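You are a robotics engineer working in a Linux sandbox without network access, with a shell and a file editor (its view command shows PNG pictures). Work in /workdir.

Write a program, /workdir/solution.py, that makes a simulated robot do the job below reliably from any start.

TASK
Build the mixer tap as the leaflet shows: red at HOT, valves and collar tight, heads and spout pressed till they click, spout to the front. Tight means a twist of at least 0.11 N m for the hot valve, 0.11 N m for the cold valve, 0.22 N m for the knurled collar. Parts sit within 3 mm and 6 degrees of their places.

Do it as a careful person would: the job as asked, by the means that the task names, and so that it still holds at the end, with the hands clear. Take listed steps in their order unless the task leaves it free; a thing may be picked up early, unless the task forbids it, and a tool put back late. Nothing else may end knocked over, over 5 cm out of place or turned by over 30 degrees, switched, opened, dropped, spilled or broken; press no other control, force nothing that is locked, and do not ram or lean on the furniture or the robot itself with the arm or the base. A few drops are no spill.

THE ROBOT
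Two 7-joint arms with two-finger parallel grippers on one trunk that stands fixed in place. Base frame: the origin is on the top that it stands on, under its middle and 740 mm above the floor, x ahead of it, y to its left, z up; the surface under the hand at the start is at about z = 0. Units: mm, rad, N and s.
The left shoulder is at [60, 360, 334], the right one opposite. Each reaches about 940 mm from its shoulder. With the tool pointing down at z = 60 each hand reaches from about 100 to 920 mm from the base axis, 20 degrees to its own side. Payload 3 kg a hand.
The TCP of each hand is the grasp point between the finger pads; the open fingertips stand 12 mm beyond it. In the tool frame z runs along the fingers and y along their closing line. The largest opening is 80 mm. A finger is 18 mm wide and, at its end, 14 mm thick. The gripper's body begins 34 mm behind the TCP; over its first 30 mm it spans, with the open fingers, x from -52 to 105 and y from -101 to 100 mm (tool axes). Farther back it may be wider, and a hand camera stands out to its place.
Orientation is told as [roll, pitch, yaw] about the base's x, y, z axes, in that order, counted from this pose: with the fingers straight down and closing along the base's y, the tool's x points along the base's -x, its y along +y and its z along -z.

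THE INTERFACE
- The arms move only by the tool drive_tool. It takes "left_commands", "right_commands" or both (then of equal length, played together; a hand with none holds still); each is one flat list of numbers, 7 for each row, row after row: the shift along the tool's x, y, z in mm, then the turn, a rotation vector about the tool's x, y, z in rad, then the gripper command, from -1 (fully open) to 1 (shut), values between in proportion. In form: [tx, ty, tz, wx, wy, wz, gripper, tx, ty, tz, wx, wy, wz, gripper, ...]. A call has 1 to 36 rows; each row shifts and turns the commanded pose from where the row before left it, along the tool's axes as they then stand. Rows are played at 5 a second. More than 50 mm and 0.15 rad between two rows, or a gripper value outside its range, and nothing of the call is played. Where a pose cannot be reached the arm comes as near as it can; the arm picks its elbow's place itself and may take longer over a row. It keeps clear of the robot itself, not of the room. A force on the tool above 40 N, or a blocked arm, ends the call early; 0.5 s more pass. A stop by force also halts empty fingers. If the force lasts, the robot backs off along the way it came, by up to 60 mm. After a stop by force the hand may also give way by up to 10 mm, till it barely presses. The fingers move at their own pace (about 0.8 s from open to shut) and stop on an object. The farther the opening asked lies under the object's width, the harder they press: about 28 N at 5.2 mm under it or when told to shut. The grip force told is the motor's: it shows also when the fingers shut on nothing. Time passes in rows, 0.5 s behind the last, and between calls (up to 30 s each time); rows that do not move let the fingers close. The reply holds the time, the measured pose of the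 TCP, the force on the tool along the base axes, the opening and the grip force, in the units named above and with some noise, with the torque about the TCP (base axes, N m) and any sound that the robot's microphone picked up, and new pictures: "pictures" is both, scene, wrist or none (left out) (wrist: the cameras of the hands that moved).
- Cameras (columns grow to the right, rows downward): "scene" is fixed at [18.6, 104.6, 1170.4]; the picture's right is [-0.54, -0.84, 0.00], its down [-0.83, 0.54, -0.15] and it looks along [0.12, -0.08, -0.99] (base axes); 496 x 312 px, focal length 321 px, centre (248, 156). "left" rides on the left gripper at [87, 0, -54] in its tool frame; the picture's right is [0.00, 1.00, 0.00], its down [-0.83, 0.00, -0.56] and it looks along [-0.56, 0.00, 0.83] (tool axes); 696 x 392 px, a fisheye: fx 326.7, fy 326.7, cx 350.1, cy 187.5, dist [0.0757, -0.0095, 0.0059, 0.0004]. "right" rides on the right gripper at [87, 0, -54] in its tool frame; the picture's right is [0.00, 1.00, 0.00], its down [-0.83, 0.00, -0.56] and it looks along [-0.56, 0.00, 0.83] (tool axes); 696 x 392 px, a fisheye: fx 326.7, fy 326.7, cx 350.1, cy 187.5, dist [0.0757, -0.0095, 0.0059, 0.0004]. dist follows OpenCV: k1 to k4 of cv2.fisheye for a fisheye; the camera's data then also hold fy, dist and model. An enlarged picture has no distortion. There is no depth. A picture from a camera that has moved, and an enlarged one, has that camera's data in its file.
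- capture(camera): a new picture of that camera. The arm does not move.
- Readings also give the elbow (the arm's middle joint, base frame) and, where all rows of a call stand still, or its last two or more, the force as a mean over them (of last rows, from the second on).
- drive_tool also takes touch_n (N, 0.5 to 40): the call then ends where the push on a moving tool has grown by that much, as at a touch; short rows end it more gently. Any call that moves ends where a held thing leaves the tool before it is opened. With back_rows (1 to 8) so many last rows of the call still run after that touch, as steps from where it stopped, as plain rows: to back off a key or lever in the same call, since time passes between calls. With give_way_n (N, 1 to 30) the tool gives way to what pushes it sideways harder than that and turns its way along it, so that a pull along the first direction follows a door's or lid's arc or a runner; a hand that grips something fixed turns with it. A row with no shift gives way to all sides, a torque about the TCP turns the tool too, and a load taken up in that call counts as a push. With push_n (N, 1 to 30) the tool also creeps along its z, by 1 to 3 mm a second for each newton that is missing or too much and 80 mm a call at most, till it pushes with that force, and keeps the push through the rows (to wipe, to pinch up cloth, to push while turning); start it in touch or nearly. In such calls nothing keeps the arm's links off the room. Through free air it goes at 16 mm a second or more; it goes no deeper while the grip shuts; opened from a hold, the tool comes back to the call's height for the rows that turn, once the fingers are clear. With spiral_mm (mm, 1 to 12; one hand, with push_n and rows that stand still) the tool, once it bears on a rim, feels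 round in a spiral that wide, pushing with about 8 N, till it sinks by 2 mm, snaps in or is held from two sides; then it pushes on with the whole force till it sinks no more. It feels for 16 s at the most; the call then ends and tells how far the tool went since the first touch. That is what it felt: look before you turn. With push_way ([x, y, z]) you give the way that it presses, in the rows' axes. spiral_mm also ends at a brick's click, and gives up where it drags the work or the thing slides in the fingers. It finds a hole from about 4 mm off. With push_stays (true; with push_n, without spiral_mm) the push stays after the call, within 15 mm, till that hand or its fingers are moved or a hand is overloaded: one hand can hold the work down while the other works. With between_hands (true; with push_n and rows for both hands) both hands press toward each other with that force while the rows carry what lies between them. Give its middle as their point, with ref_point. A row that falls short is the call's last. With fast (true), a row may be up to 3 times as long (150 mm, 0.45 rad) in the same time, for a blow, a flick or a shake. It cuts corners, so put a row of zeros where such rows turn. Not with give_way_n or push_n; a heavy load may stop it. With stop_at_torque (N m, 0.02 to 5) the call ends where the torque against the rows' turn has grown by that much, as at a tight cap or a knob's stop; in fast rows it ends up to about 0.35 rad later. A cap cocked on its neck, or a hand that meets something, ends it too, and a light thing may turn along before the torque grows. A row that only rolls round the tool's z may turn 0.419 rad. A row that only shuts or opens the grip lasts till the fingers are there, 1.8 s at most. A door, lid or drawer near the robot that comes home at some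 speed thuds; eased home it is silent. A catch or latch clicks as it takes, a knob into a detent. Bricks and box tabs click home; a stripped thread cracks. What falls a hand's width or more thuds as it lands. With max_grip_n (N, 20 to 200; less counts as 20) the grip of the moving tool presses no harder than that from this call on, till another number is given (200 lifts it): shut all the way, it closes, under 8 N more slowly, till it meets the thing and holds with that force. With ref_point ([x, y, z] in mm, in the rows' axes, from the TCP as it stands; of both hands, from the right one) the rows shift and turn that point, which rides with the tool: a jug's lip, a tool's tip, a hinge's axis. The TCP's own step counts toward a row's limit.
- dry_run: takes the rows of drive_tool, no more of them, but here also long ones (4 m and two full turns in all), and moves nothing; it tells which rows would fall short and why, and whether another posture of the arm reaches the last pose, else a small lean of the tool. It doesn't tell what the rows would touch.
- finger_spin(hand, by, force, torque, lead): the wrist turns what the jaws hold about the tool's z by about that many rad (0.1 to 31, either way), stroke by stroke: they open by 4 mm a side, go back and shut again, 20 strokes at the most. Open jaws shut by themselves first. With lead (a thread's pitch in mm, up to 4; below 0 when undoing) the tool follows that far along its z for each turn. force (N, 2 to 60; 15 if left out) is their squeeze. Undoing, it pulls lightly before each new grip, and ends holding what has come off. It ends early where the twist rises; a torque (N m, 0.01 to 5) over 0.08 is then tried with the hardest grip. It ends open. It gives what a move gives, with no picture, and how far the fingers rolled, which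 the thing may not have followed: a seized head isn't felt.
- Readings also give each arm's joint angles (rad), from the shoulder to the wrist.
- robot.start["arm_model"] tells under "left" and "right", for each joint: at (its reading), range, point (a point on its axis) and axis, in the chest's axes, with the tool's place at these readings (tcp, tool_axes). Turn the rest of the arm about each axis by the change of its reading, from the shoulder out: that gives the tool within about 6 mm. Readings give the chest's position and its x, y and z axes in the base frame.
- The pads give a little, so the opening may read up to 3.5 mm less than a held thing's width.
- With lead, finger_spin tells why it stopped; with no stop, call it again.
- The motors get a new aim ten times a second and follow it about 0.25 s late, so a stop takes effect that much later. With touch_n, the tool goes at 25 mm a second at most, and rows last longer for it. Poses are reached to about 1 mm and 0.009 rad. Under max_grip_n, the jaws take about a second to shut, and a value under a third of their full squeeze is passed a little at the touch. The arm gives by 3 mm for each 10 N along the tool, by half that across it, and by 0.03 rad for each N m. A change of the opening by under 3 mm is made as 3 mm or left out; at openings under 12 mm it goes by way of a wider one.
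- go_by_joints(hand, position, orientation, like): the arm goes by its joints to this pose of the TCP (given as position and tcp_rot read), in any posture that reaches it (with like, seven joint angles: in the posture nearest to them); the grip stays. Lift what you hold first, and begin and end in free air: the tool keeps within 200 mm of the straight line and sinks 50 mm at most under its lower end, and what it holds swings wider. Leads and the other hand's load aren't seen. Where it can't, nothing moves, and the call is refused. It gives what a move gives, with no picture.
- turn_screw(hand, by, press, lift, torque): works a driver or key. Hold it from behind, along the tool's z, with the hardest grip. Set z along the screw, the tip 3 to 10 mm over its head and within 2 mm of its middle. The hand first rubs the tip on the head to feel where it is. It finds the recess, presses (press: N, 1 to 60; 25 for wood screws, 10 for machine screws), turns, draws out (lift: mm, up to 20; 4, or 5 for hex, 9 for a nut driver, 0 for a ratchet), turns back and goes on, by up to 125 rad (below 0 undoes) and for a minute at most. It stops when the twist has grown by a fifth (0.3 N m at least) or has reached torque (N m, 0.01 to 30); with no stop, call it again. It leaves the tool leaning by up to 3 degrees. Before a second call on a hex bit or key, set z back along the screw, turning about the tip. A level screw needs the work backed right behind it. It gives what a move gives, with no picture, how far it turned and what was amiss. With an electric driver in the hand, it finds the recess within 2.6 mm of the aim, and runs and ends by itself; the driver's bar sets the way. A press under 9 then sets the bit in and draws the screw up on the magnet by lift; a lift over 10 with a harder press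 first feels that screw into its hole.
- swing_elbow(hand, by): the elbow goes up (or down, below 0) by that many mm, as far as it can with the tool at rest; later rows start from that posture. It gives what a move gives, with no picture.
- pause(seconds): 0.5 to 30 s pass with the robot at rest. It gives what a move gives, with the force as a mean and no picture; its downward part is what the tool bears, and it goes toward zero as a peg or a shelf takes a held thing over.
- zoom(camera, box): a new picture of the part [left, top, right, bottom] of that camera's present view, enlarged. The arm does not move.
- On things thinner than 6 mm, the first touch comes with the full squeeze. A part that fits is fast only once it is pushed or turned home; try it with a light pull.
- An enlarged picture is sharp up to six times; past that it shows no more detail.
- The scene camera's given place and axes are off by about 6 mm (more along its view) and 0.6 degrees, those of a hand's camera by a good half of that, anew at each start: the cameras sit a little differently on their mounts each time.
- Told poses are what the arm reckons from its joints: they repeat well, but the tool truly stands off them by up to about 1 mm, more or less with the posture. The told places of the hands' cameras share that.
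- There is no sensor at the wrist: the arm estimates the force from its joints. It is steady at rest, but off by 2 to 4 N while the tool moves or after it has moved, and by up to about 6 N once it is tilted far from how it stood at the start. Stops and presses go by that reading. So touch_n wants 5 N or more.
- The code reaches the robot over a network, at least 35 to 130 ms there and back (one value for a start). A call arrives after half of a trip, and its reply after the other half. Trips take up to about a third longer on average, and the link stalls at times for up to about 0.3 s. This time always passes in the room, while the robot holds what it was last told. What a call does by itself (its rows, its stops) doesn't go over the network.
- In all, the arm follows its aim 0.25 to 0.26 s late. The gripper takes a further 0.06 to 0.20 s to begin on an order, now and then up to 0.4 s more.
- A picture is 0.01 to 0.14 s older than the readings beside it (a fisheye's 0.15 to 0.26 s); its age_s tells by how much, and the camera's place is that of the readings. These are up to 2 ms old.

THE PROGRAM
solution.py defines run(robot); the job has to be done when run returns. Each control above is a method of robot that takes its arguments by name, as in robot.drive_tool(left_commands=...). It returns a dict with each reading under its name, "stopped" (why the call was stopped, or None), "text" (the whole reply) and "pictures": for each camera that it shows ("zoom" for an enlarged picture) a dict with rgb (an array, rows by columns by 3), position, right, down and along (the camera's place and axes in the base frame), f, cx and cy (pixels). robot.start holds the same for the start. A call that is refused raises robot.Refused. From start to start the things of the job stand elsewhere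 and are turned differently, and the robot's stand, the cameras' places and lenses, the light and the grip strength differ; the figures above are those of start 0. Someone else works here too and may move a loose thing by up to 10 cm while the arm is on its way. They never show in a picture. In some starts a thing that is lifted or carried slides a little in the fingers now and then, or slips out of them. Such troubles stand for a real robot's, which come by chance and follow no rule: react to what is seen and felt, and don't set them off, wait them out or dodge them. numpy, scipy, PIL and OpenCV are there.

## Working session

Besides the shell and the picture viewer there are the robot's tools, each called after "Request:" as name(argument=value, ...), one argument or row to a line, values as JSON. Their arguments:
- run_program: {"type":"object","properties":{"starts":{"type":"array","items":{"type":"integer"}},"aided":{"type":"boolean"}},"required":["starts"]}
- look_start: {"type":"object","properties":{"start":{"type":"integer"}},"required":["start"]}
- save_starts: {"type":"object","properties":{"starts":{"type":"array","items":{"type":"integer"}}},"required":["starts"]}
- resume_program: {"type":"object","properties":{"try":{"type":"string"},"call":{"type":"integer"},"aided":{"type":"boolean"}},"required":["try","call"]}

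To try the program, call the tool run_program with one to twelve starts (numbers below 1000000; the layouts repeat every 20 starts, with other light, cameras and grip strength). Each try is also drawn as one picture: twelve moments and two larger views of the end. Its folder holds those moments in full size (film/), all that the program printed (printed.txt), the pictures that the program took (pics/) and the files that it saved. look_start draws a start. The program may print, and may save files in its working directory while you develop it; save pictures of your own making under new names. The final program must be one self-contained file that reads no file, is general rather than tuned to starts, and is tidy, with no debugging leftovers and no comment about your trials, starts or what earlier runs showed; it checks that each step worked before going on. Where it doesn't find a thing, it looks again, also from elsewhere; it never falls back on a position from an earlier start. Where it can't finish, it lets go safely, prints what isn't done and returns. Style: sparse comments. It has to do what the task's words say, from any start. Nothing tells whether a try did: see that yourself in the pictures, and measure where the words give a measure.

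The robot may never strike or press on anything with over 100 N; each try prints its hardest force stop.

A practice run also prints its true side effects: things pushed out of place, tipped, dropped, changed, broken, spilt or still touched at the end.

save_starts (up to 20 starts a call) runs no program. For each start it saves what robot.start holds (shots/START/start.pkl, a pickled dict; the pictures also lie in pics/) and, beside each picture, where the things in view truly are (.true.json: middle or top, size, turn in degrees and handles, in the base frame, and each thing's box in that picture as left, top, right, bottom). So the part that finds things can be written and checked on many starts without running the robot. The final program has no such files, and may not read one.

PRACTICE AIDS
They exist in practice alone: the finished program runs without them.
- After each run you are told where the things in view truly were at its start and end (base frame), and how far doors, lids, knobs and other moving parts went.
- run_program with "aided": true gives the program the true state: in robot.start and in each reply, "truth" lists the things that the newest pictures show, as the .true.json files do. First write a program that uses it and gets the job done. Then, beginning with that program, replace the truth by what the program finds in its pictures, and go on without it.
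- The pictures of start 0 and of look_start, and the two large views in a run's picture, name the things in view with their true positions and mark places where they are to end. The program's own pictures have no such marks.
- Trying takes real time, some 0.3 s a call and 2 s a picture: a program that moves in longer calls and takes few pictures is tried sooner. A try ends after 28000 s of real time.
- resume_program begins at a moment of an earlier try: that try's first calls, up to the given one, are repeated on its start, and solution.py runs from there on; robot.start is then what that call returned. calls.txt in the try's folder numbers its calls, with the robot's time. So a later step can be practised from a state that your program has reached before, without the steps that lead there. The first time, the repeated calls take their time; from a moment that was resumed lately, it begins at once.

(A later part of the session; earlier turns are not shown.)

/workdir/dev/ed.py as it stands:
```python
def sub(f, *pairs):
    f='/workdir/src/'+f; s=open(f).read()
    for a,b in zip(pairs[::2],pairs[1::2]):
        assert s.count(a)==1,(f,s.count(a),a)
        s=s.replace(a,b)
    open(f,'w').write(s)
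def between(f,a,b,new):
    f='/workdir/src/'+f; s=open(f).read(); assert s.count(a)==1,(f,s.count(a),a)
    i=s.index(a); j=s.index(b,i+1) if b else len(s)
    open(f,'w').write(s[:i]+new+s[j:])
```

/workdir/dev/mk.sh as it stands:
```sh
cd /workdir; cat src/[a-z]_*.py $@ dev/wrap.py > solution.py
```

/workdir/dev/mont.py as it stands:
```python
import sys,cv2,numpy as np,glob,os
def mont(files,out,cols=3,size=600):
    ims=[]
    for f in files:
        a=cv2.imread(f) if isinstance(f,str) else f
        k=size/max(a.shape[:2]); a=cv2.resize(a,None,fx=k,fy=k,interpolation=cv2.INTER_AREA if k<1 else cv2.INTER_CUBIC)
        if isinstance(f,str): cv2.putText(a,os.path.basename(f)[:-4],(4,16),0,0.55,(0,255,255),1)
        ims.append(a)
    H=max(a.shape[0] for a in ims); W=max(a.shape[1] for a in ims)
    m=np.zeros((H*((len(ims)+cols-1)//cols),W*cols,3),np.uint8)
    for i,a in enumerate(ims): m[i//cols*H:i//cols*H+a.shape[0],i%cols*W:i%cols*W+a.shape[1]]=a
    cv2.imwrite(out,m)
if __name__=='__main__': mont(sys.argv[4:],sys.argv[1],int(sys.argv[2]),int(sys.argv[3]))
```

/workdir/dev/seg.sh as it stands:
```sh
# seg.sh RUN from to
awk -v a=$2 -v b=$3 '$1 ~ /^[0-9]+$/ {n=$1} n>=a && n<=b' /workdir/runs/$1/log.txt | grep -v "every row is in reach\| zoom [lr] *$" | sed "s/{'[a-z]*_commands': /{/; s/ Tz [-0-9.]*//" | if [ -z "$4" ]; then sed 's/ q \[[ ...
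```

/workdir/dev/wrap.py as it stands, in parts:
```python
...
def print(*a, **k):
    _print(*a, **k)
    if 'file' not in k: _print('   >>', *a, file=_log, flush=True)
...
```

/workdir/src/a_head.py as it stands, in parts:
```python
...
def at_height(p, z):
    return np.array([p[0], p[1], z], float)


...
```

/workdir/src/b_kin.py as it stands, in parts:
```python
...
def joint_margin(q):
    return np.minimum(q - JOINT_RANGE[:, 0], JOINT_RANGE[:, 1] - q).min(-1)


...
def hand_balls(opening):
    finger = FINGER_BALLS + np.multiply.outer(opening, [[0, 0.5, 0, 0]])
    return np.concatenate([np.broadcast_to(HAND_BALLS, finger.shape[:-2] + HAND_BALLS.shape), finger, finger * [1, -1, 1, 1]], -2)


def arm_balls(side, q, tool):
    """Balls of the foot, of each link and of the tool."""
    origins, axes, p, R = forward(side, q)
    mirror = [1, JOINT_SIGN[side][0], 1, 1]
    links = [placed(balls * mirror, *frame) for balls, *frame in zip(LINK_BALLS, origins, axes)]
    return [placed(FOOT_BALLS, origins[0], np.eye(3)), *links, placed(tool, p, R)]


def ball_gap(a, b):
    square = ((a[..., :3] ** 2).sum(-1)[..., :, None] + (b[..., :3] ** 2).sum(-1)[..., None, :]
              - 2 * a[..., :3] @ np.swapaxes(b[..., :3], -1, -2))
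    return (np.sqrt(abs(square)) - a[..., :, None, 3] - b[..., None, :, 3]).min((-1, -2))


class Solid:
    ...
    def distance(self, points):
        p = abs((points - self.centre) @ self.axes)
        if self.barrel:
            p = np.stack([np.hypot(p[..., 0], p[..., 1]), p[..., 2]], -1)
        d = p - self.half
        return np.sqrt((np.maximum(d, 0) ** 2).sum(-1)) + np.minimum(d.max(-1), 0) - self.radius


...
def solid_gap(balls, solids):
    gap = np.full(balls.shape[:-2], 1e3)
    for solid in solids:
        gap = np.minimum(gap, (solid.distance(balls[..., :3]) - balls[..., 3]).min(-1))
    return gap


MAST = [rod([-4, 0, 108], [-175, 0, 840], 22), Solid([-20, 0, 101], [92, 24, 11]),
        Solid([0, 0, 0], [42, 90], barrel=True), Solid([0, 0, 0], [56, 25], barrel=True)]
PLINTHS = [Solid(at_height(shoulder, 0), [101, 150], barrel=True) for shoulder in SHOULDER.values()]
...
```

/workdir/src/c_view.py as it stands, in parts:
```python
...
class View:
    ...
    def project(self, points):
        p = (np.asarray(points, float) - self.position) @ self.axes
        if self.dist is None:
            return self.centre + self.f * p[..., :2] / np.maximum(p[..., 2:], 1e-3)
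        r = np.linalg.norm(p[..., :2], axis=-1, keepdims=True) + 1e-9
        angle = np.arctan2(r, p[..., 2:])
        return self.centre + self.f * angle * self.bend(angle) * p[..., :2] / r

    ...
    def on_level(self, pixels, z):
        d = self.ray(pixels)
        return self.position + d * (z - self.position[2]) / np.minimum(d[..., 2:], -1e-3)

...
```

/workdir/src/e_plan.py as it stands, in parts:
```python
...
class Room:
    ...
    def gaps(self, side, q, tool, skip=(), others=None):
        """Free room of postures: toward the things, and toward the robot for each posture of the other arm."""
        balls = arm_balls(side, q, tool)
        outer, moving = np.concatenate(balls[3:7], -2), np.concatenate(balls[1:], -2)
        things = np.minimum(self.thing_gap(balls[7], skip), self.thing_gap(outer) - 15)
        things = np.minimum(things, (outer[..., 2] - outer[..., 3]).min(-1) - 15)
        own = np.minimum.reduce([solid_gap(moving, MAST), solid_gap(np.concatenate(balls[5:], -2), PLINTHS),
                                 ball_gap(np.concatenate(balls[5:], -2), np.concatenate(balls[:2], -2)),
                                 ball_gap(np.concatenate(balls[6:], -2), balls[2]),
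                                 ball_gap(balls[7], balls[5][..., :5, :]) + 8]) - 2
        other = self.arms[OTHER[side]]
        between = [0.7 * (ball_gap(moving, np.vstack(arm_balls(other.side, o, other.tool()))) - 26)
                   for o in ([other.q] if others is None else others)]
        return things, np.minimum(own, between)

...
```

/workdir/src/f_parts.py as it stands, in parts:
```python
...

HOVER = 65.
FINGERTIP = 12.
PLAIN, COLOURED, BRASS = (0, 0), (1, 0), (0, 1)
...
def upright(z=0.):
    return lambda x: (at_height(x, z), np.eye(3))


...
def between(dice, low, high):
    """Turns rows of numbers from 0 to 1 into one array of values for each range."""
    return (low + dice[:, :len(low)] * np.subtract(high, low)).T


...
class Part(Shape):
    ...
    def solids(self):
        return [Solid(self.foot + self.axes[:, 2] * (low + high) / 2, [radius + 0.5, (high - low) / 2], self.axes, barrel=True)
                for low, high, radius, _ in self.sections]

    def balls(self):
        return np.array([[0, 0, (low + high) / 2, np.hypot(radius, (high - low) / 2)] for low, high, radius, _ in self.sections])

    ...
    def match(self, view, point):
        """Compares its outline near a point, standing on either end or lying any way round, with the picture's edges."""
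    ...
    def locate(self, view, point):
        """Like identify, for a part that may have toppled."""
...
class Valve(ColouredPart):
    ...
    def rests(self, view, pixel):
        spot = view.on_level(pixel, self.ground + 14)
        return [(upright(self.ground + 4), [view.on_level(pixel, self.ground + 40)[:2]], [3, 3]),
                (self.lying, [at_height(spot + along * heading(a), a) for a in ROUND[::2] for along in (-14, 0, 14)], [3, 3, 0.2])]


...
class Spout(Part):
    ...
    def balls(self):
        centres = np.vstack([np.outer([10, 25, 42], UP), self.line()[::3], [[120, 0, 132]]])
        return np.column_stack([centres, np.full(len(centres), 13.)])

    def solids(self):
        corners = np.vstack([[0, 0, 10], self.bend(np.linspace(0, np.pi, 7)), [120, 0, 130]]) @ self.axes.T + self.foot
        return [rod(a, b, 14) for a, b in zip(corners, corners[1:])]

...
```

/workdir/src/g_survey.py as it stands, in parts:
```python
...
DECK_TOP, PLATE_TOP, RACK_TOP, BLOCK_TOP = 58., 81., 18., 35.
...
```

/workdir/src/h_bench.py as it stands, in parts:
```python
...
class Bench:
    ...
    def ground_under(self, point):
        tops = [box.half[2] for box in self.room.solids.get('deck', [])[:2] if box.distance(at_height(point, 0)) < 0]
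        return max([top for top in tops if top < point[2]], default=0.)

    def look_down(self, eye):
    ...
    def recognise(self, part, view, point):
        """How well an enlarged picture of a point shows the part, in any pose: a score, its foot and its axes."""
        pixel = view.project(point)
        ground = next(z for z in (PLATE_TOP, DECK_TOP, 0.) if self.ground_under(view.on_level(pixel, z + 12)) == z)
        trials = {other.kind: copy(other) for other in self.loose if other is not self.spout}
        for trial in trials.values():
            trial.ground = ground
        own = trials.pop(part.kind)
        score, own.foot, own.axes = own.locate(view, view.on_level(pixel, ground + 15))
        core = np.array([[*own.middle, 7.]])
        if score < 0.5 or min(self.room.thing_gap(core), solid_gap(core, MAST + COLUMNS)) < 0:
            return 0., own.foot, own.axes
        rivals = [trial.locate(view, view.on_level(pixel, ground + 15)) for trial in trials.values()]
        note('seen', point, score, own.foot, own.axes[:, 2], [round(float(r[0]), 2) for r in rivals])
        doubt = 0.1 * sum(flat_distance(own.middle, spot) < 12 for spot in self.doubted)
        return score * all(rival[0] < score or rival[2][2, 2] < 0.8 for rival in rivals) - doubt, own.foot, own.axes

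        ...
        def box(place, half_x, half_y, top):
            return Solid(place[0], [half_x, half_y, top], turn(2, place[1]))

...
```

```bash
cd /workdir && sed -n '330,480p' src/f_parts.py; grep -n "_TOP *[,=]" src/[a-g]*.py | head -5; cat dev/lib.py
```

```text
    sections = ((0, 22, 12.7, PLAIN), (22, 25, 15.65, PLAIN))
    pieces = ((BODY, (0, 12.7), (22, 12.7)), (FACE, (22, 15.65), (25, 15.65)), (FACE, (0, 11.05)), (BODY, (25, 11.05)))
    on_side = 1.45, 14
    rings = ((25, 11.05, DARK, ROUND), (25, 15.65, LIGHT, ROUND), (0.6, 12.7, FAINT, NEAR))
    width, grip_height, leeway = 31, 29, 3
    entry, rest, home = 112, 97, 90
    target = Shape((112, 14, DARK, ROUND), (112, 15, LIGHT, FAR))


class Collar(Part):
    sections = ((0, 20, 21.5, PLAIN),)
    pieces = ((BODY, (0, 21.3), (18, 21.3), (20, 19.1)), (FACE, (0, 21.3)), (BODY, (0, 17)), (FACE, (20, 19.1)), (BODY, (20, 12)))
    on_side = np.pi / 2, 21
    rings = ((20.3, 12., DARK, ROUND), (20.3, 19.1, LIGHT, ROUND))
    close_rings = ((19, 11.1, DARK, ROUND), (20.1, 12.3, FAINT, ROUND), (20.3, 19.1, LIGHT, ROUND))
    width, grip_height = 43, 19
    entry, rest, home, twist = 115, 105.3, 99.1, 0.5
    target = Shape((115, 11.05, DARK, ROUND), (115, 15.65, LIGHT, ROUND))

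    def marks(self, eye):
        return round_marks(eye, self.close_rings if np.linalg.norm(eye) < 250 else self.rings)


class Spout(Part):
    """Its own x axis points to the outlet."""
    sections = ((0, 39, 10, PLAIN), (39, 48, 14, PLAIN), (48, 154, 11, PLAIN))
    rings = ((45.4, 13.8, LIGHT, ROUND), (48.3, 10.9, DARK, ROUND))
    width, grip_height, lift = 22, 146, 60
    play, guesses = np.array([2, 0.5, 2, 0.08, 0.08, 0.15]), 20000
    entry, rest, home, clicks = 119, 81, 81, True

    @staticmethod
    def bend(angles):
        return np.stack([60 - 60 * np.cos(angles), 0 * angles, 154 + 60 * np.sin(angles)], -1)

    def line(self):
        return np.vstack([np.outer(np.arange(54, 154, 5), UP), self.bend(np.linspace(0, np.pi, 38)), [[120, 0, 149], [120, 0, 144]]])

    def balls(self):
        centres = np.vstack([np.outer([10, 25, 42], UP), self.line()[::3], [[120, 0, 132]]])
        return np.column_stack([centres, np.full(len(centres), 13.)])

    def solids(self):
        corners = np.vstack([[0, 0, 10], self.bend(np.linspace(0, np.pi, 7)), [120, 0, 130]]) @ self.axes.T + self.foot
        return [rod(a, b, 14) for a, b in zip(corners, corners[1:])]

    def grips(self):
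        if self.stands:
            ways = [(np.pi + swing, 0.7, penalty) for swing, penalty in ((1.05, 0), (-1.05, 0), (0.6, 0.4), (-0.6, 0.4), (0, 0.9))]
        else:
            ways = [(side * np.pi / 2, tilt, 0) for tilt in (-0.9, -1.3, 1.15, 1.4) for side in (1, -1)]
        holds = [grips_at(self.grip_height * UP, yaw, tilt, 44, penalty) for yaw, tilt, penalty in ways]
        return [hold._replace(p=self.foot + (hold.p - 5 * self.lies * hold.R[..., 2]) @ self.axes.T, R=self.axes @ hold.R) for hold in holds]

    def awkward_grips(self, dice):
        line = self.foot + self.line() @ self.axes.T
        along = unit(np.gradient(line, axis=0))
        choice, tilt = between(dice, [8, -0.4], [36, 0.7])
        i = choice.astype(int)
        yaw = np.arctan2(along[i, 1], along[i, 0]) + np.pi * (choice % 1 > 0.5)
        return grips_at(line[i], yaw, tilt, 40, abs(i - 19) / 15 + abs(tilt) + 3 * abs(along[i, 2]))

    def approach(self, R):
        return R[..., 2] * [-170, -170, -60] if self.stands else super().approach(R)

    def rest_axes(self, axes):
        return turn(2, np.arctan2(axes[1, 0], axes[0, 0])) @ turn(0, np.copysign(np.pi / 2, axes[2, 1]))

    def marks(self, eye):
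        centres = self.line()
        along, sight = unit(np.gradient(centres, axis=0)), eye - centres
        across = np.cross(along, sight)
        near = np.minimum(10.8 / np.linalg.norm(across, axis=1, keepdims=True), 1)
        toward, aside = 10.8 * near * unit(np.cross(across, along)), 10.8 * np.sqrt(1 - near ** 2) * unit(across)
        tube = np.vstack([centres + toward + aside, centres + toward - aside]), np.vstack([along, along]), np.zeros(2 * len(centres))
        outlet, *rest = round_marks(eye - [120, 0, 0], [(126, 12, LIGHT, NEAR), (140, 12, LIGHT, NEAR)])
        marks = [np.concatenate(group) for group in zip(tube, (outlet + [120, 0, 0], *rest), super().marks(eye))]
        sight, offsets = unit(eye - marks[0])[:, None], centres - marks[0][:, None]
        beside = offsets - sight * np.maximum((offsets * sight).sum(-1, keepdims=True), 0)
        return [m[np.linalg.norm(beside, axis=-1).min(1) > 10.6] for m in marks]

    def refit(self, view):
        def pose(x):
            return self.foot + at_height(x, 0), rotation(x[2:]) @ self.axes

        if self.stands:
            return self.trace(view, pose, np.zeros(5), [3, 3, 0.005, 0.005, 0.01], 8)
        return self.fit_views([view], SPOUT_PLAY / 2)

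    def fit_views(self, views, spread):
        def pose(x):
            return self.middle + x[:3] + rotation(x[3:]) @ (self.foot - self.middle), rotation(x[3:]) @ self.axes

        def outline(x):
            foot, axes = pose(x)
            return [view.edge(foot + points @ axes.T, tangents @ axes.T) for view, (points, tangents, _) in zip(views, marks)]

        marks = [self.marks((view.position - self.foot) @ self.axes) for view in views]
        x, share = fit_outline([np.nan_to_num(view.shades()) for view in views], outline, np.zeros(6), spread, (8, 6, 4, 3), True)
        return share, *pose(x)


class Load:
    """A part in the fingers; foot and axes are in the tool frame."""

    def __init__(self, part, p, R):
        self.part, self.width, self.origin = part, 0., None
        self.foot, self.axes = (part.foot - p) @ R, R.T @ part.axes

    def balls(self):
        return placed(self.part.balls(), self.foot, self.axes)

    def tool_pose(self, foot, axes):
        R = axes @ self.axes.T
        return foot - R @ self.foot, R

    def grips(self, foot, axes, opening, penalty=0.):
        return Grips(*self.tool_pose(foot, axes), np.full(len(axes), opening), np.full(len(axes), penalty))

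    def centre(self):
        """Fingers that close on the part's axis square it and push it to their middle."""
        axis = self.axes[:, 2]
        if np.linalg.norm(np.cross(self.foot, axis)) > 20 or -self.foot @ axis > self.part.height + 10:
            return
        if abs(axis[1]) < 0.5:
            self.axes = rotation(np.cross(axis, unit(axis * [1, 0, 1]))) @ self.axes
        self.foot[1] -= (self.foot + self.axes[:, 2] * self.part.height / 2)[1]

    def look(self, arm):
        """How the part sits in the fingers, as the camera sees it: a score, its foot and its axes."""
        def pose(x):
            swing = turn(1, x[..., 3]) @ turn(0, x[..., 4]) @ rotation(x[..., 5:] * self.axes[:, 2])
            return p + (swing @ self.foot + x[..., :3]) @ R.T, R @ swing @ self.axes

        def credit(fit):
            swing = np.linalg.norm(fit[2][:, 2] - self.axes[:, 2])
            return fit[0] - 0.4 * swing - 0.07 * (np.linalg.norm(fit[1] - self.foot) > 4)

        part, p, R, dice = self.part, arm.p, arm.R, np.random.default_rng(0)
        view = arm.view_of(part, *pose(np.zeros(6)))
        guesses = dice.normal(0, part.play, (part.guesses, 6)) * dice.random((part.guesses, 1))
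        guesses[:, :3] -= np.outer(22 * dice.random(part.guesses) ** 2, R[2])
        guesses[0] = 0
        chosen = guesses[[0, *part.ranked(view, *pose(guesses))[:part.guesses // 250]]]
        fits = [part.trace(view, pose, guess, part.play, 1.5, ()) for guess in chosen]
        return max([(score, (foot - p) @ R, R.T @ axes) for score, foot, axes in fits], key=credit)
src/e_plan.py:8:STRAY_TOP = 45.  # A part that was moved unseen may stand anywhere.
src/e_plan.py:157:            return np.stack([things, (hand[..., 2] - hand[..., 3]).min(-1) - STRAY_TOP, 2 * robot[0], 200 * joint_margin(q), poise(p, R)], -1)
src/g_survey.py:7:DECK_TOP, PLATE_TOP, RACK_TOP, BLOCK_TOP = 58., 81., 18., 35.
src/g_survey.py:56:        return agreed(views, lambda v: blur(np.clip(3 * v.tint(colour) - 0.8, 0, 1), 1.), DECK_TOP, 1)
src/g_survey.py:61:              (agreed(views, greyness, DECK_TOP, 1), rim + around)]
import pickle,glob,json,os,sys
from mont import mont
for f in sorted(glob.glob('/workdir/src/[a-z]_*.py')): exec(compile(open(f).read(),f,'exec'))
np.set_printoptions(precision=2,suppress=True,linewidth=170)
def asview(d):
    v=View.__new__(View); v.__dict__.update(d); v.rgb=v.rgb.astype(np.float32); return v
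def ortho(v,P0,ex,ey,hx,hy,res,grid=5,gamma=1):
    xs=np.arange(-hx,hx,res); ys=np.arange(hy,-hy,-res)
    P=np.array(P0)+xs[None,:,None]*np.array(ex)+ys[:,None,None]*np.array(ey)
    uv=v.project(P).astype(np.float32)
    im=(255*(cv2.remap(v.rgb,uv[...,0],uv[...,1],cv2.INTER_LINEAR)[...,::-1]/255)**gamma).astype(np.uint8)
    if grid:
        o=im.copy()
        for g in range(-int(hx//grid)*grid,int(hx),grid):
            u=int((g+hx)/res); cv2.line(o,(u,0),(u,im.shape[0]),(255,0,0),1); cv2.putText(im,str(g),(u+2,12),0,0.35,(0,0,255),1)
        for g in range(-int(hy//grid)*grid,int(hy),grid):
            w=int((hy-g)/res); cv2.line(o,(0,w),(im.shape[1],w),(255,0,0),1); cv2.putText(im,str(g),(2,w-2),0,0.35,(0,0,255),1)
        im=cv2.addWeighted(im,0.75,o,0.25,0)
    return im
def survey_data(i):
    out,zooms,truth=pickle.load(open(f'/workdir/data/s{i}.pkl','rb'))
    return [asview(v) for v in out],[asview(v) for v in zooms],truth
def overlay(v,p,foot,axes,half=40,size=320):
    c=foot+axes[:,2]*p.height/2; k=size/2/half/v.scale(c)
    M=np.column_stack([k*np.eye(2),size/2-k*v.project(c)])
    im=cv2.warpAffine(v.rgb[...,::-1].astype(np.uint8),M,(size,size))
    rs=[(z,r) for z,r,_ in p.rings] or [(z,s[2]) for s in p.sections for z in s[:2]]
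    for z,r in rs:
        uv=v.project(foot+(r*heading(ROUND)+z*UP)@axes.T)*k+M[:,2]
        for u in uv: cv2.circle(im,tuple(np.int32(u*16)),8,(0,255,0),-1,cv2.LINE_AA,4)
    return im
def run_views(name):
    vs=pickle.load(open(f'/workdir/runs/{name}/views.pkl','rb'))
    return [LazyView(d) for d in vs]
class LazyView(View):
    def __init__(s,d): s.jpg=d.pop('rgb'); s.__dict__.update(d)
    rgb=property(lambda s: cv2.imdecode(s.jpg,1)[...,::-1].astype(np.float32))
def tag(v):
    im=np.ascontiguousarray(np.nan_to_num(v.rgb[...,::-1]).astype(np.uint8)); cv2.putText(im,f'{v.call} {v.who[v.who[0]=="view_of"]}',(8,34),0,1.1,(0,255,255),2); return im
def marked(v,part,foot,axes,k=1,col=(0,255,0),im=None):
    im=cv2.resize(np.nan_to_num(v.rgb[...,::-1]).astype(np.uint8),None,fx=k,fy=k) if im is None else im
    P=part.marks((v.position-foot)@axes)[0]
    for u in (v.project(foot+P@axes.T)+.5)*k-.5: cv2.circle(im,tuple(np.int32(u*16)),16,col,-1,cv2.LINE_AA,4)
    return im
def part_named(n):
    K={'valve':Valve,'shroud':Shroud,'head':Head,'bush':Bush,'collar':Collar,'spout':Spout}[n.split()[-1]]
    return K(n,0,{'hot':'red','cold':'blue'}[n.split()[0]] if K in (Valve,Head) else None)
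```

```bash
cd /workdir/dev && python - <<'EOF'
from ed import *
sub('h_bench.py',
'''        tops = [box.half[2] for box in self.room.solids.get('deck', [])[:2] if box.distance(at_height(point, 0)) < 0]
        return max([top for top in tops if top < point[2]], default=0.)
''','''        boxes = [box for name in ('deck', 'rack', 'block') for box in self.room.solids.get(name, [])]
        return max([box.half[2] for box in boxes if 5 < box.half[2] < point[2] and box.distance(at_height(point, 0)) < 0], default=0.)

    def ground_behind(self, view, point):
        levels = PLATE_TOP, DECK_TOP, BLOCK_TOP, RACK_TOP, 0.
        return next(z for z in levels if self.ground_under(view.on_level(view.project(point), z + 12)) == z)
''')
between('h_bench.py','''        pixel = view.project(point)
        ground = next(''','''        core = np.array(''','''        trials = {other.kind: copy(other) for other in self.loose if other is not self.spout}
        own, ground = trials.pop(part.kind), self.ground_behind(view, point)
        for _ in range(2):
            for trial in (own, *trials.values()):
                trial.ground = ground
            point = view.on_level(view.project(point), ground + 15)
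            score, own.foot, own.axes = own.locate(view, point)
            ground = self.ground_behind(view, (own.foot + 2 * own.middle) / 3)
            if ground == own.ground:
                break
''')
sub('h_bench.py','trial.locate(view, view.on_level(pixel, ground + 15))','trial.locate(view, point)')
sub('f_parts.py','''        spot = view.on_level(pixel, self.ground + 14)
        return [(upright(self.ground + 4), [view.on_level(pixel, self.ground + 40)[:2]], [3, 3]),''',
'''        spot, floor = view.on_level(pixel, self.ground + 14), 4 if self.ground <= RACK_TOP else self.home
        return [(upright(floor), [view.on_level(pixel, floor + 36)[:2]], [3, 3]),''',
'HOVER = 65.\n', 'DECK_TOP, PLATE_TOP, RACK_TOP, BLOCK_TOP = 58., 81., 18., 35.\nHOVER = 65.\n')
sub('g_survey.py','DECK_TOP, PLATE_TOP, RACK_TOP, BLOCK_TOP = 58., 81., 18., 35.\n','')
EOF
cd /workdir; cat dev/mkres.sh; sed -n '1,12p' src/g_survey.py; W=210 sh dev/seg.sh 043_start58 436 490 | grep -v "zoom\|captu" | head -50
```

```text
# mkres.sh RUN CALL : build a solution that resumes from state_CALL.pkl
cd /workdir; python -c "print('STATE =',open('runs/$1/state_$2.pkl','rb').read())" > tmp/state.py; sh dev/mk.sh tmp/state.py dev/res.py $3


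# ---------------------------------------------------------------- the bench from above

CELL = 2.
GRID = np.stack(np.meshgrid(np.arange(-70, 770, CELL), np.arange(-900, 900, CELL), [0.], indexing='ij'), -1)[:, :, 0]


def without_hand(view):
    rays = view.ray(np.stack(np.meshgrid(*map(np.arange, view.size)), -1)) @ view.axes @ MOUNT_AXES.T
    for *centre, radius in hand_balls(80):
        view.rgb[rays @ unit(centre - MOUNT) > np.cos((radius + 4) / np.linalg.norm(centre - MOUNT))] = np.nan
436 jump<travel<take_up go_by l  REFUSED it found no way there; nothing moved [-0.45  1.09  1.6   2.95 -1.23  1.33  0.7 ]
437 line<jump<travel drive l {6, 'touch_n': 15} 662.0 [67.2, 131.6, 102.0] [0.007, 0.302, -1.7] F [1.0, -0.9, 0.5] w 54.6
   # look cold shroud 0.82 [ 68.87 141.72   0.  ] [0.23 0.77 0.  ] [1. 0. 0.] [0. 0. 1.]
440 line<reach<descend drive l  664.0 [67.2, 131.6, 102.1] [0.007, 0.302, -1.699] F [1.0, -0.8, 0.5] w 54.6
441 in_reach<descend<take dry_r l  left hand would fall short: row 2 (row 2: the arm would meet the robot's body; short by 28.0 mm and 0.0 rad; another posture of the arm reaches the last pose)
   # SETBACK the left arm falls short
   # ===== cold shroud -1.94
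442 set_opening<come_over<take drive r  667.0 [391.6, -359.6, 738.9] [-0.106, -0.094, 0.803] F [-0.7, -0.8, 0.5] w 53.8
443 jump<travel<take_up go_by l  669.3 [438.4, 90.3, 282.6] [0.442, 0.377, -0.92] F [-0.3, -1.4, 0.5] w 54.6
444 jump<travel<take_up go_by l  671.0 [499.5, 208.2, 515.0] [0.3, 0.255, -0.742] F [0.2, -1.4, 1.3] w 54.6
445 jump<travel<take_up go_by l  673.5 [392.2, 359.7, 738.8] [0.1, -0.099, -0.801] F [0.0, -0.4, 0.4] w 54.6
446 jump<travel<take_up go_by r  675.9 [450.8, -176.5, 660.1] [-0.185, 0.091, 1.562] F [-0.1, -1.7, 0.2] w 53.8
447 jump<travel<take_up go_by r  677.8 [492.0, -77.9, 592.7] [-0.251, 0.281, 1.95] F [-1.1, -1.7, -0.1] w 53.8
448 jump<travel<take_up go_by r  679.5 [393.6, 119.0, 232.5] [0.265, 0.433, -2.782] F [-0.4, -0.2, 0.8] w 53.8
449 jump<travel<take_up go_by r  681.8 [65.3, 133.0, 101.9] [-0.002, 0.3, -1.963] F [-0.5, -1.1, 1.8] w 53.8
   # look cold shroud 0.13 [ 70.04 141.05   0.  ] [ 1.17 -0.67  0.  ] [1. 0. 0.] [0. 0. 1.]
   # SETBACK the cold shroud is not where it was
452 jump<travel<take_up go_by r  685.8 [413.7, 116.9, 237.7] [0.295, 0.417, -2.822] F [-0.9, 0.0, -0.4] w 53.8
453 jump<travel<take_up go_by r  687.4 [490.9, -78.6, 588.1] [-0.239, 0.288, 1.946] F [-0.8, -0.5, 0.2] w 53.8
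454 jump<travel<take_up go_by r  688.6 [453.8, -165.2, 660.1] [-0.202, 0.084, 1.588] F [-1.0, -0.2, 0.2] w 53.8
455 jump<travel<take_up go_by r  690.0 [390.6, -360.1, 738.9] [-0.105, -0.096, 0.806] F [0.0, 0.0, -0.1] w 53.8
456 jump<travel<take_up go_by l  693.3 [329.9, 110.1, 430.7] [-0.005, 0.6, -0.002] F [-0.1, -0.2, 0.8] w 54.6
457 set_opening<look_down<find_again drive l  694.7 [329.9, 110.2, 430.6] [-0.005, 0.6, -0.002] F [-0.3, -0.1, 0.8] w 79.6
   # seen [ 62. 142.  30.] 1.0 [ 68.67 141.19   0.  ] [0. 0. 1.] [0.48, 0.48, 0.0, 0.0]
   # ===== cold shroud -1.95
462 set_opening<come_over<take drive l  702.9 [329.9, 110.2, 430.6] [-0.005, 0.6, -0.002] F [-0.1, -0.2, 0.9] w 53.8
463 jump<travel<take_up go_by l  705.0 [234.9, 140.3, 176.9] [0.662, 1.042, 0.19] F [-0.1, -1.1, 1.0] w 53.8
464 jump<travel<take_up go_by l  707.0 [80.5, 166.5, 117.0] [0.032, 0.962, -1.016] F [0.9, -1.3, -0.7] w 53.8
465 jump<travel<take_up go_by l  REFUSED it found no way there; nothing moved [-0.54  1.14  1.57  2.95 -1.21  1.3   0.99]
465 jump<travel<take_up go_by l  REFUSED it found no way there; nothing moved [-0.54  1.14  1.57  2.95 -1.21  1.3   0.99]
465 jump<travel<take_up go_by l  709.1 [133.5, 207.7, 163.2] [-0.689, 0.976, -2.093] F [0.1, -2.1, 1.7] w 53.8
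466 jump<travel<take_up go_by l  710.5 [211.4, 244.2, 215.3] [-1.154, 0.721, -2.828] F [-0.6, -1.8, 0.7] w 53.8
467 jump<travel<take_up go_by l  712.0 [151.6, 190.3, 130.2] [-0.197, 0.761, -1.833] F [0.6, -1.2, 2.0] w 53.8
468 jump<travel<take_up go_by l  REFUSED it found no way there; nothing moved [-0.54  1.14  1.57  2.95 -1.21  1.3   0.99]
468 jump<travel<take_up go_by l  REFUSED it found no way there; nothing moved [-0.54  1.12  1.57  2.86 -1.08  1.54  0.69]
469 line<jump<travel drive l {6, 'touch_n': 15} 715.4 [115.6, 159.9, 109.0] [0.002, 0.529, -1.522] F [0.8, -1.3, 1.1] w 53.8
470 jump<travel<take_up go_by l  REFUSED it found no way there; nothing moved [-0.54  1.14  1.57  2.95 -1.21  1.3   0.99]
471 line<jump<travel drive l {6, 'touch_n': 15} 718.9 [71.4, 131.9, 102.2] [-0.003, 0.302, -1.307] F [-0.9, -1.2, 1.5] w 53.8
   # look cold shroud 0.94 [ 69.06 141.62   0.  ] [0.39 0.43 0.  ] [1. 0. 0.] [0. 0. 1.]
474 line<reach<descend drive l  720.9 [71.6, 131.9, 102.2] [0.004, 0.3, -1.305] F [0.5, -0.8, 1.8] w 53.8
475 in_reach<descend<take dry_r l  left hand would fall short: row 1, 2 (row 1: the arm would meet the robot's body; short by 11.0 mm and 0.0 rad; another posture of the arm reaches the last pose)
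   # SETBACK the left arm falls short
   # ===== cold shroud -1.97
476 set_opening<come_over<take drive l  723.6 [71.6, 132.0, 102.2] [0.004, 0.3, -1.305] F [0.4, -0.8, 1.9] w 53.8
477 jump<travel<take_up go_by l  725.3 [159.7, 99.9, 106.7] [-0.167, 0.272, -1.431] F [-1.9, -1.5, -0.1] w 53.8
478 jump<travel<take_up go_by l  728.4 [143.4, 156.6, 115.6] [-0.59, -0.565, -2.758] F [-0.1, -1.3, 0.3] w 53.8
479 jump<travel<take_up go_by l  REFUSED it found no way there; nothing moved [-0.58  1.16  1.55  2.96 -1.22  1.29 -2.05]
479 jump<travel<take_up go_by l  REFUSED it found no way there; nothing moved [-0.58  1.16  1.55  2.96 -1.22  1.29 -2.05]
479 jump<travel<take_up go_by l  730.3 [120.8, 98.8, 122.4] [-0.016, -0.388, 2.342] F [-1.3, -0.5, -0.5] w 53.8
480 jump<travel<take_up go_by l  REFUSED it found no way there; nothing moved [-0.58  1.16  1.55  2.96 -1.22  1.29 -2.05]
```

```bash
cd /workdir && sed -n '60,125p' src/b_kin.py; cat > dev/t_ref.py <<'EOF'
from lib import *
import re
ref,acc=[],[]
for f in glob.glob('/workdir/runs/0[34]*_start*/log.txt'):
    for l in open(f):
        m=re.match(r'\d+ \S+ go_by ([lr])\s+REFUSED.*\[([^\]]*)\]',l)
        if m: ref.append((m[1],*map(float,m[2].split()))); continue
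        m=re.match(r'\d+ \S+ go_by ([lr]) .* q \[([^\]]*)\]',l)
        if m: acc.append((m[1],*map(float,m[2].split())))
ref=sorted(set(ref)); acc=sorted(set(acc)); print(len(ref),len(acc))
def feats(r):
    side={'l':'left','r':'right'}[r[0]]; q=np.array(r[1:]); b=arm_balls(side,q,hand_balls(55))
    c=np.concatenate
    return [solid_gap(c(b[1:]),MAST), solid_gap(c(b[5:]),PLINTHS), ball_gap(c(b[5:]),c(b[:2])), ball_gap(c(b[6:]),b[2]), ball_gap(b[7],b[5][:5]), ball_gap(b[5],b[2]),ball_gap(b[4],c(b[:2])), joint_margin(q)*100]
A=np.array([feats(r) for r in acc]); 
print('acc pct'); print(np.percentile(np.minimum(A,999),[0,.1,.5,2],axis=0).round())
for r in ref: print(r[0],np.array(r[1:]),np.minimum(feats(r),999).round().astype(int))
EOF
cd dev && python t_ref.py | cut -c1-130 | head -90
```

```text
def joint_margin(q):
    return np.minimum(q - JOINT_RANGE[:, 0], JOINT_RANGE[:, 1] - q).min(-1)


def placed(balls, origin, axes):
    centres = origin[..., None, :] + balls[..., :3] @ np.swapaxes(axes, -1, -2)
    return np.concatenate([centres, np.broadcast_to(balls[..., 3:], centres.shape[:-1] + (1,))], -1)


def hand_balls(opening):
    finger = FINGER_BALLS + np.multiply.outer(opening, [[0, 0.5, 0, 0]])
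    return np.concatenate([np.broadcast_to(HAND_BALLS, finger.shape[:-2] + HAND_BALLS.shape), finger, finger * [1, -1, 1, 1]], -2)


def arm_balls(side, q, tool):
    """Balls of the foot, of each link and of the tool."""
    origins, axes, p, R = forward(side, q)
    mirror = [1, JOINT_SIGN[side][0], 1, 1]
    links = [placed(balls * mirror, *frame) for balls, *frame in zip(LINK_BALLS, origins, axes)]
    return [placed(FOOT_BALLS, origins[0], np.eye(3)), *links, placed(tool, p, R)]


def ball_gap(a, b):
    square = ((a[..., :3] ** 2).sum(-1)[..., :, None] + (b[..., :3] ** 2).sum(-1)[..., None, :]
              - 2 * a[..., :3] @ np.swapaxes(b[..., :3], -1, -2))
    return (np.sqrt(abs(square)) - a[..., :, None, 3] - b[..., None, :, 3]).min((-1, -2))


class Solid:
    """A box with rounded edges, or with barrel=True an upright cylinder."""

    def __init__(self, centre, half, axes=np.eye(3), radius=0., barrel=False):
        self.centre, self.half = np.asarray(centre, float), np.asarray(half, float)
        self.axes, self.radius, self.barrel = axes, radius, barrel
        self.extent = abs(axes) @ (self.half[[0, 0, 1]] if barrel else self.half) + radius

    def distance(self, points):
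        p = abs((points - self.centre) @ self.axes)
        if self.barrel:
            p = np.stack([np.hypot(p[..., 0], p[..., 1]), p[..., 2]], -1)
        d = p - self.half
        return np.sqrt((np.maximum(d, 0) ** 2).sum(-1)) + np.minimum(d.max(-1), 0) - self.radius


def rod(a, b, radius):
    z = unit(np.subtract(b, a))
    x = unit(np.cross(z, [0.3, 0.5, 0.1]))
    return Solid(np.add(a, b) / 2, [0, 0, np.linalg.norm(np.subtract(b, a)) / 2], np.stack([x, np.cross(z, x), z], 1), radius)


def solid_gap(balls, solids):
    gap = np.full(balls.shape[:-2], 1e3)
    for solid in solids:
        gap = np.minimum(gap, (solid.distance(balls[..., :3]) - balls[..., 3]).min(-1))
    return gap


MAST = [rod([-4, 0, 108], [-175, 0, 840], 22), Solid([-20, 0, 101], [92, 24, 11]),
        Solid([0, 0, 0], [42, 90], barrel=True), Solid([0, 0, 0], [56, 25], barrel=True)]
PLINTHS = [Solid(at_height(shoulder, 0), [101, 150], barrel=True) for shoulder in SHOULDER.values()]
COLUMNS = [rod(at_height(shoulder, 0), shoulder, 68) for shoulder in SHOULDER.values()]
81 6782
acc pct
[[ 10.   3.  20.   9.  18.  12. 151.  -5.]
 [ 13.  16.  29.  29.  18.  24. 164.   8.]
 [ 22.  25.  59.  68.  18.  42. 171.  15.]
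 [ 35.  46.  89. 104.  18.  90. 193.  21.]]
l [-1.4   0.4   1.37  2.84 -1.09  1.59 -0.09] [288  28  69  96  38  15 214  20]
l [-1.05  0.2   0.4   2.5  -1.88 -0.2  -1.99] [288 200 191 204  40 138 214  38]
l [-0.61  1.08  1.42  2.93 -1.05  1.31 -2.13] [ 56  59  89  67  40  -9 203  11]
l [-0.6   0.18  0.11  2.47 -0.48  0.78 -0.6 ] [256 242 228 276  20 142 212  57]
l [-0.6   0.94  1.67  2.91 -1.02  1.17  0.9 ] [ 34  76  99  73  40   7 205  13]
l [-0.58  1.16  1.55  2.96 -1.22  1.29 -2.05] [ 28  87  77  57  40 -25 199   8]
l [-0.57  0.89  1.68  2.88 -1.09  1.17  0.83] [ 37  82 106  82  40  11 209  16]
l [-0.54  1.12  1.57  2.86 -1.08  1.54  0.69] [ 70  65  82  74  40  13 212  18]
l [-0.54  1.14  1.57  2.95 -1.21  1.3   0.99] [ 39  52  80  60  40 -21 200   9]
l [-0.54  1.15  1.56  2.95 -1.22  1.31  0.99] [ 41  51  80  60  40 -22 200   9]
l [-0.45  1.09  1.6   2.95 -1.23  1.33  0.7 ] [ 45  49  79  60  40 -21 200   9]
l [-0.45  1.1   1.6   2.94 -1.23  1.34  0.7 ] [ 42  53  82  63  40 -18 202  10]
l [-0.45  1.11  1.6   2.94 -1.23  1.34  0.7 ] [ 42  54  82  63  40 -18 202  10]
l [-0.36  0.12 -0.54  2.82 -0.99  0.16 -2.21] [241 110  95 192  40  93 186  22]
l [-0.36  1.14  1.64  2.96 -1.85  1.9  -0.53] [ 32  96  70  58  22 -30 199   8]
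l [-0.23  0.09 -0.5   2.86 -0.93  0.37 -1.83] [234 106  89 178  40  87 183  18]
l [ 0.19 -1.54  1.29  2.8  -2.32 -0.27 -0.46] [ 52 183 144  46  24  61 217  19]
l [ 0.26 -0.48  0.32  1.84 -0.83  1.66 -0.45] [221 545 327 382  24 201 213 120]
l [ 0.53 -0.16  0.89  2.66 -1.    0.61 -1.1 ] [ 36 134 174 173  21  87 217  38]
l [ 0.77  0.57 -1.01  2.56 -1.66  0.24 -0.25] [231 154 102 257  31 131 199  48]
l [ 0.78  0.44 -1.32  2.81 -1.35  0.04  0.1 ] [231 100  22 207  40  89 164  23]
l [ 0.98 -0.01  0.32  2.7  -0.43  0.33  0.07] [ 50 172 187 200  40 113 213  34]
l [ 1.01 -0.31 -0.86  2.63 -0.16  1.29  0.25] [243 185 125 193  40 122 197  41]
l [ 1.05 -0.12  0.02  2.51  0.17  0.58  0.05] [172 226 224 267  40 137 211  53]
l [ 1.18  0.31 -0.96  2.78  1.34 -0.16 -3.1 ] [254 166 123 204  40 103 175  26]
r [-2.75  1.09  1.28  2.93 -1.05  0.88 -1.33] [221  53  89  71  28 -10 202  11]
r [-2.06  1.08  1.38  2.96 -1.03  1.24  1.13] [248  39  70  59  40 -17 199   8]
r [-2.01  1.04  1.36  2.92 -0.98  1.14  1.21] [251  55  95  72  40  -2 204  12]
r [-2.    1.04  1.36  2.92 -0.97  1.13  1.21] [252  55  94  72  40  -1 204  12]
r [-1.59  1.06  1.44  2.84 -1.52  1.05 -0.89] [281 112  99  96  18   3 214  20]
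r [-1.58  1.    1.44  2.84 -1.5   0.99 -0.89] [282 113  99  96  18   3 214  20]
r [-1.52  1.03  1.45  2.84 -1.51  1.02 -0.82] [287 113 100  95  18   2 214  20]
r [-1.51  0.96  1.45  2.85 -1.48  0.95 -0.82] [288 110  97  92  18  -1 213  19]
r [-1.51  0.98  1.45  2.84 -1.49  0.97 -0.82] [288 114 100  95  18   2 214  20]
r [-1.5  -0.22  1.54  2.56  0.35  0.74 -0.91] [265 251 236 177  19 131 220  48]
r [-1.44  0.96  1.44  2.83 -1.48  0.96 -0.39] [281 116 103  99  26   6 215  21]
r [-1.44  0.96  1.44  2.83 -1.47  0.95 -0.39] [279 117 103  99  26   6 215  21]
r [-1.42  0.83  1.44  2.83 -1.41  0.83 -0.53] [288 118 104  99  22   7 215  21]
r [-1.2   0.84  1.45  2.86 -1.43  0.85 -0.53] [228 105  94  89  22  -3 211  18]
r [-1.2   0.85  1.45  2.86 -1.44  0.85 -0.53] [227 106  94  89  22  -3 211  18]
r [-1.2   0.85  1.45  2.86 -1.44  0.86 -0.53] [227 105  94  89  22  -3 211  18]
r [-1.19  0.84  1.45  2.85 -1.43  0.85 -0.53] [230 110  97  92  22   0 213  19]
r [-1.02  0.31  1.53  2.42 -0.13  1.47 -2.89] [277 210 246 186  40 147 220  62]
r [-0.88 -1.04  1.1   2.89  0.77  1.91 -0.09] [ 17  63  63  15  38  87 206  15]
r [-0.77  0.11  0.3   2.66 -2.04 -0.14 -2.14] [268 162 148 153  40 118 213  38]
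r [-0.77  0.19  0.28  2.7  -1.87  0.08 -1.9 ] [268 126 131 158  40 111 213  34]
r [-0.76  0.13  0.25  2.66 -1.19  0.52 -1.23] [267 156 151 219  25 117 213  38]
r [-0.71 -1.16  1.14  2.84  0.33  1.77 -1.1 ] [ 16 102  73  20  21  94 213  20]
r [-0.7  -0.95  0.89  2.75  0.53  1.92  0.09] [ 47 135 104  47  40 107 217  29]
r [-0.6  -1.21  1.07  2.82  0.57  1.7  -1.13] [ 42 123 108  46  22  97 214  22]
r [-0.57 -1.27  1.13  2.79  0.42  1.95 -1.17] [ 33 116  82  26  23 101 216  25]
r [-0.53  0.95  1.87  2.84 -1.81  1.25  0.11] [ 59 163 109  99  40   7 213  20]
r [-0.49  0.95  1.29  2.84 -1.73  0.6   0.27] [ 11  80  77  99  40  12 213  20]
r [-0.49  0.95  1.29  2.84 -1.73  0.61  0.27] [ 13  80  77  99  40  12 213  20]
r [-0.48  0.94  1.29  2.84 -1.73  0.6   0.27] [ 12  80  77  99  40  12 213  20]
r [-0.36  0.05  0.44  2.85  1.74  0.07 -0.77] [241 120 160 137  18  93 203  19]
r [-0.21 -0.03  0.58  2.62  1.44  0.32 -0.41] [233 257 216 197  25 123 215  42]
r [-0.16 -0.25  0.55  2.78  1.34  0.1  -1.1 ] [230 208 188 151  21 103 211  26]
r [-0.14 -0.14  0.69  2.72  1.19  0.25 -0.96] [230 213 201 159  19 111 216  32]
r [-0.1   0.16  0.62  2.09  1.9  -0.15 -0.08] [228 393 300 302  38 181 215  43]
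r [-0.09 -0.04 -0.04  2.76 -1.3   0.15 -1.48] [228 150 109 197  35  99 205  28]
r [-0.01 -0.01  0.15  2.65 -0.63  0.17  0.56] [225 218 185 225  40 120 212  39]
r [ 0.06  0.15 -0.4   2.67 -2.1  -0.08  0.33] [224 117 114 181  40 117 206  37]
r [ 0.09  0.14 -0.36  2.65 -2.11 -0.08  0.49] [223 129 123 185  40 120 208  39]
r [ 0.17 -0.26  0.11  2.8  -0.49  0.43 -1.83] [222 218 158 178  40 100 203  24]
r [ 0.24  0.19 -0.44  2.86 -1.43 -0.21  1.25] [221  74  59 174  40  77 185  18]
r [ 0.25 -0.21  0.1   2.74 -0.4   0.25  0.08] [221 238 174 197  40 108 208  30]
r [ 0.27  0.02 -0.69  2.25 -2.48  1.43  0.48] [221 362 225 324  40 166 206  38]
r [ 0.35  0.14  0.07  2.43 -0.58  0.27  0.08] [221 275 232 287  40 146 211  61]
r [ 0.4  -1.06  0.82  1.52  0.16  1.32 -0.91] [-31 513 365 414  19 220 217  67]
r [ 0.47 -1.1   0.77  1.26  0.1   1.32 -0.76] [ 76 522 383 434  18 229 216  63]
r [ 0.69 -1.17 -1.11  2.96 -0.5   1.73  0.85] [228  60   6  50  40  77 149   8]
r [ 0.69  0.24  0.45  1.99  0.09  0.68 -0.14] [228 204 310 361  35 190 214 105]
r [ 0.73 -0.78  0.52  1.72 -0.1   0.9   0.27] [ 49 550 343 394  40 209 215  95]
r [ 0.75 -0.   -0.7   2.85 -0.9   0.15  0.32] [230 128  84 185  40  89 176  19]
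r [ 0.87 -0.12  0.41  2.56 -0.3   0.32  0.29] [ 73 162 222 235  40 131 214  48]
r [ 0.9   0.03 -0.95  2.94 -2.33  0.84 -0.94] [237  80   9 131  19  74 156  10]
r [ 0.93 -0.05 -0.96  2.84 -1.31  0.1  -1.78] [239 122  37 194  40  84 168  20]
r [ 0.97 -0.15  0.28  2.6  -0.3   0.26  0.2 ] [ 82 177 211 233  40 126 213  44]
r [ 1.1   0.67  0.09  1.71 -0.08  0.76 -1.91] [161 117 337 396  40 210 211 106]
r [ 1.37  1.17 -0.6   1.19 -1.2   0.26 -1.11] [109 153 368 440  22 230 207  56]
```

```bash
cd /workdir/dev && python - <<'EOF'
from ed import *
sub('e_plan.py','''                                 ball_gap(np.concatenate(balls[6:], -2), balls[2]),
''','''                                 ball_gap(np.concatenate(balls[6:], -2), balls[2]), 2 * ball_gap(balls[5], balls[2]) - 30,
''')
EOF
cd /workdir; sh dev/mk.sh
```

```text
(no output)
```

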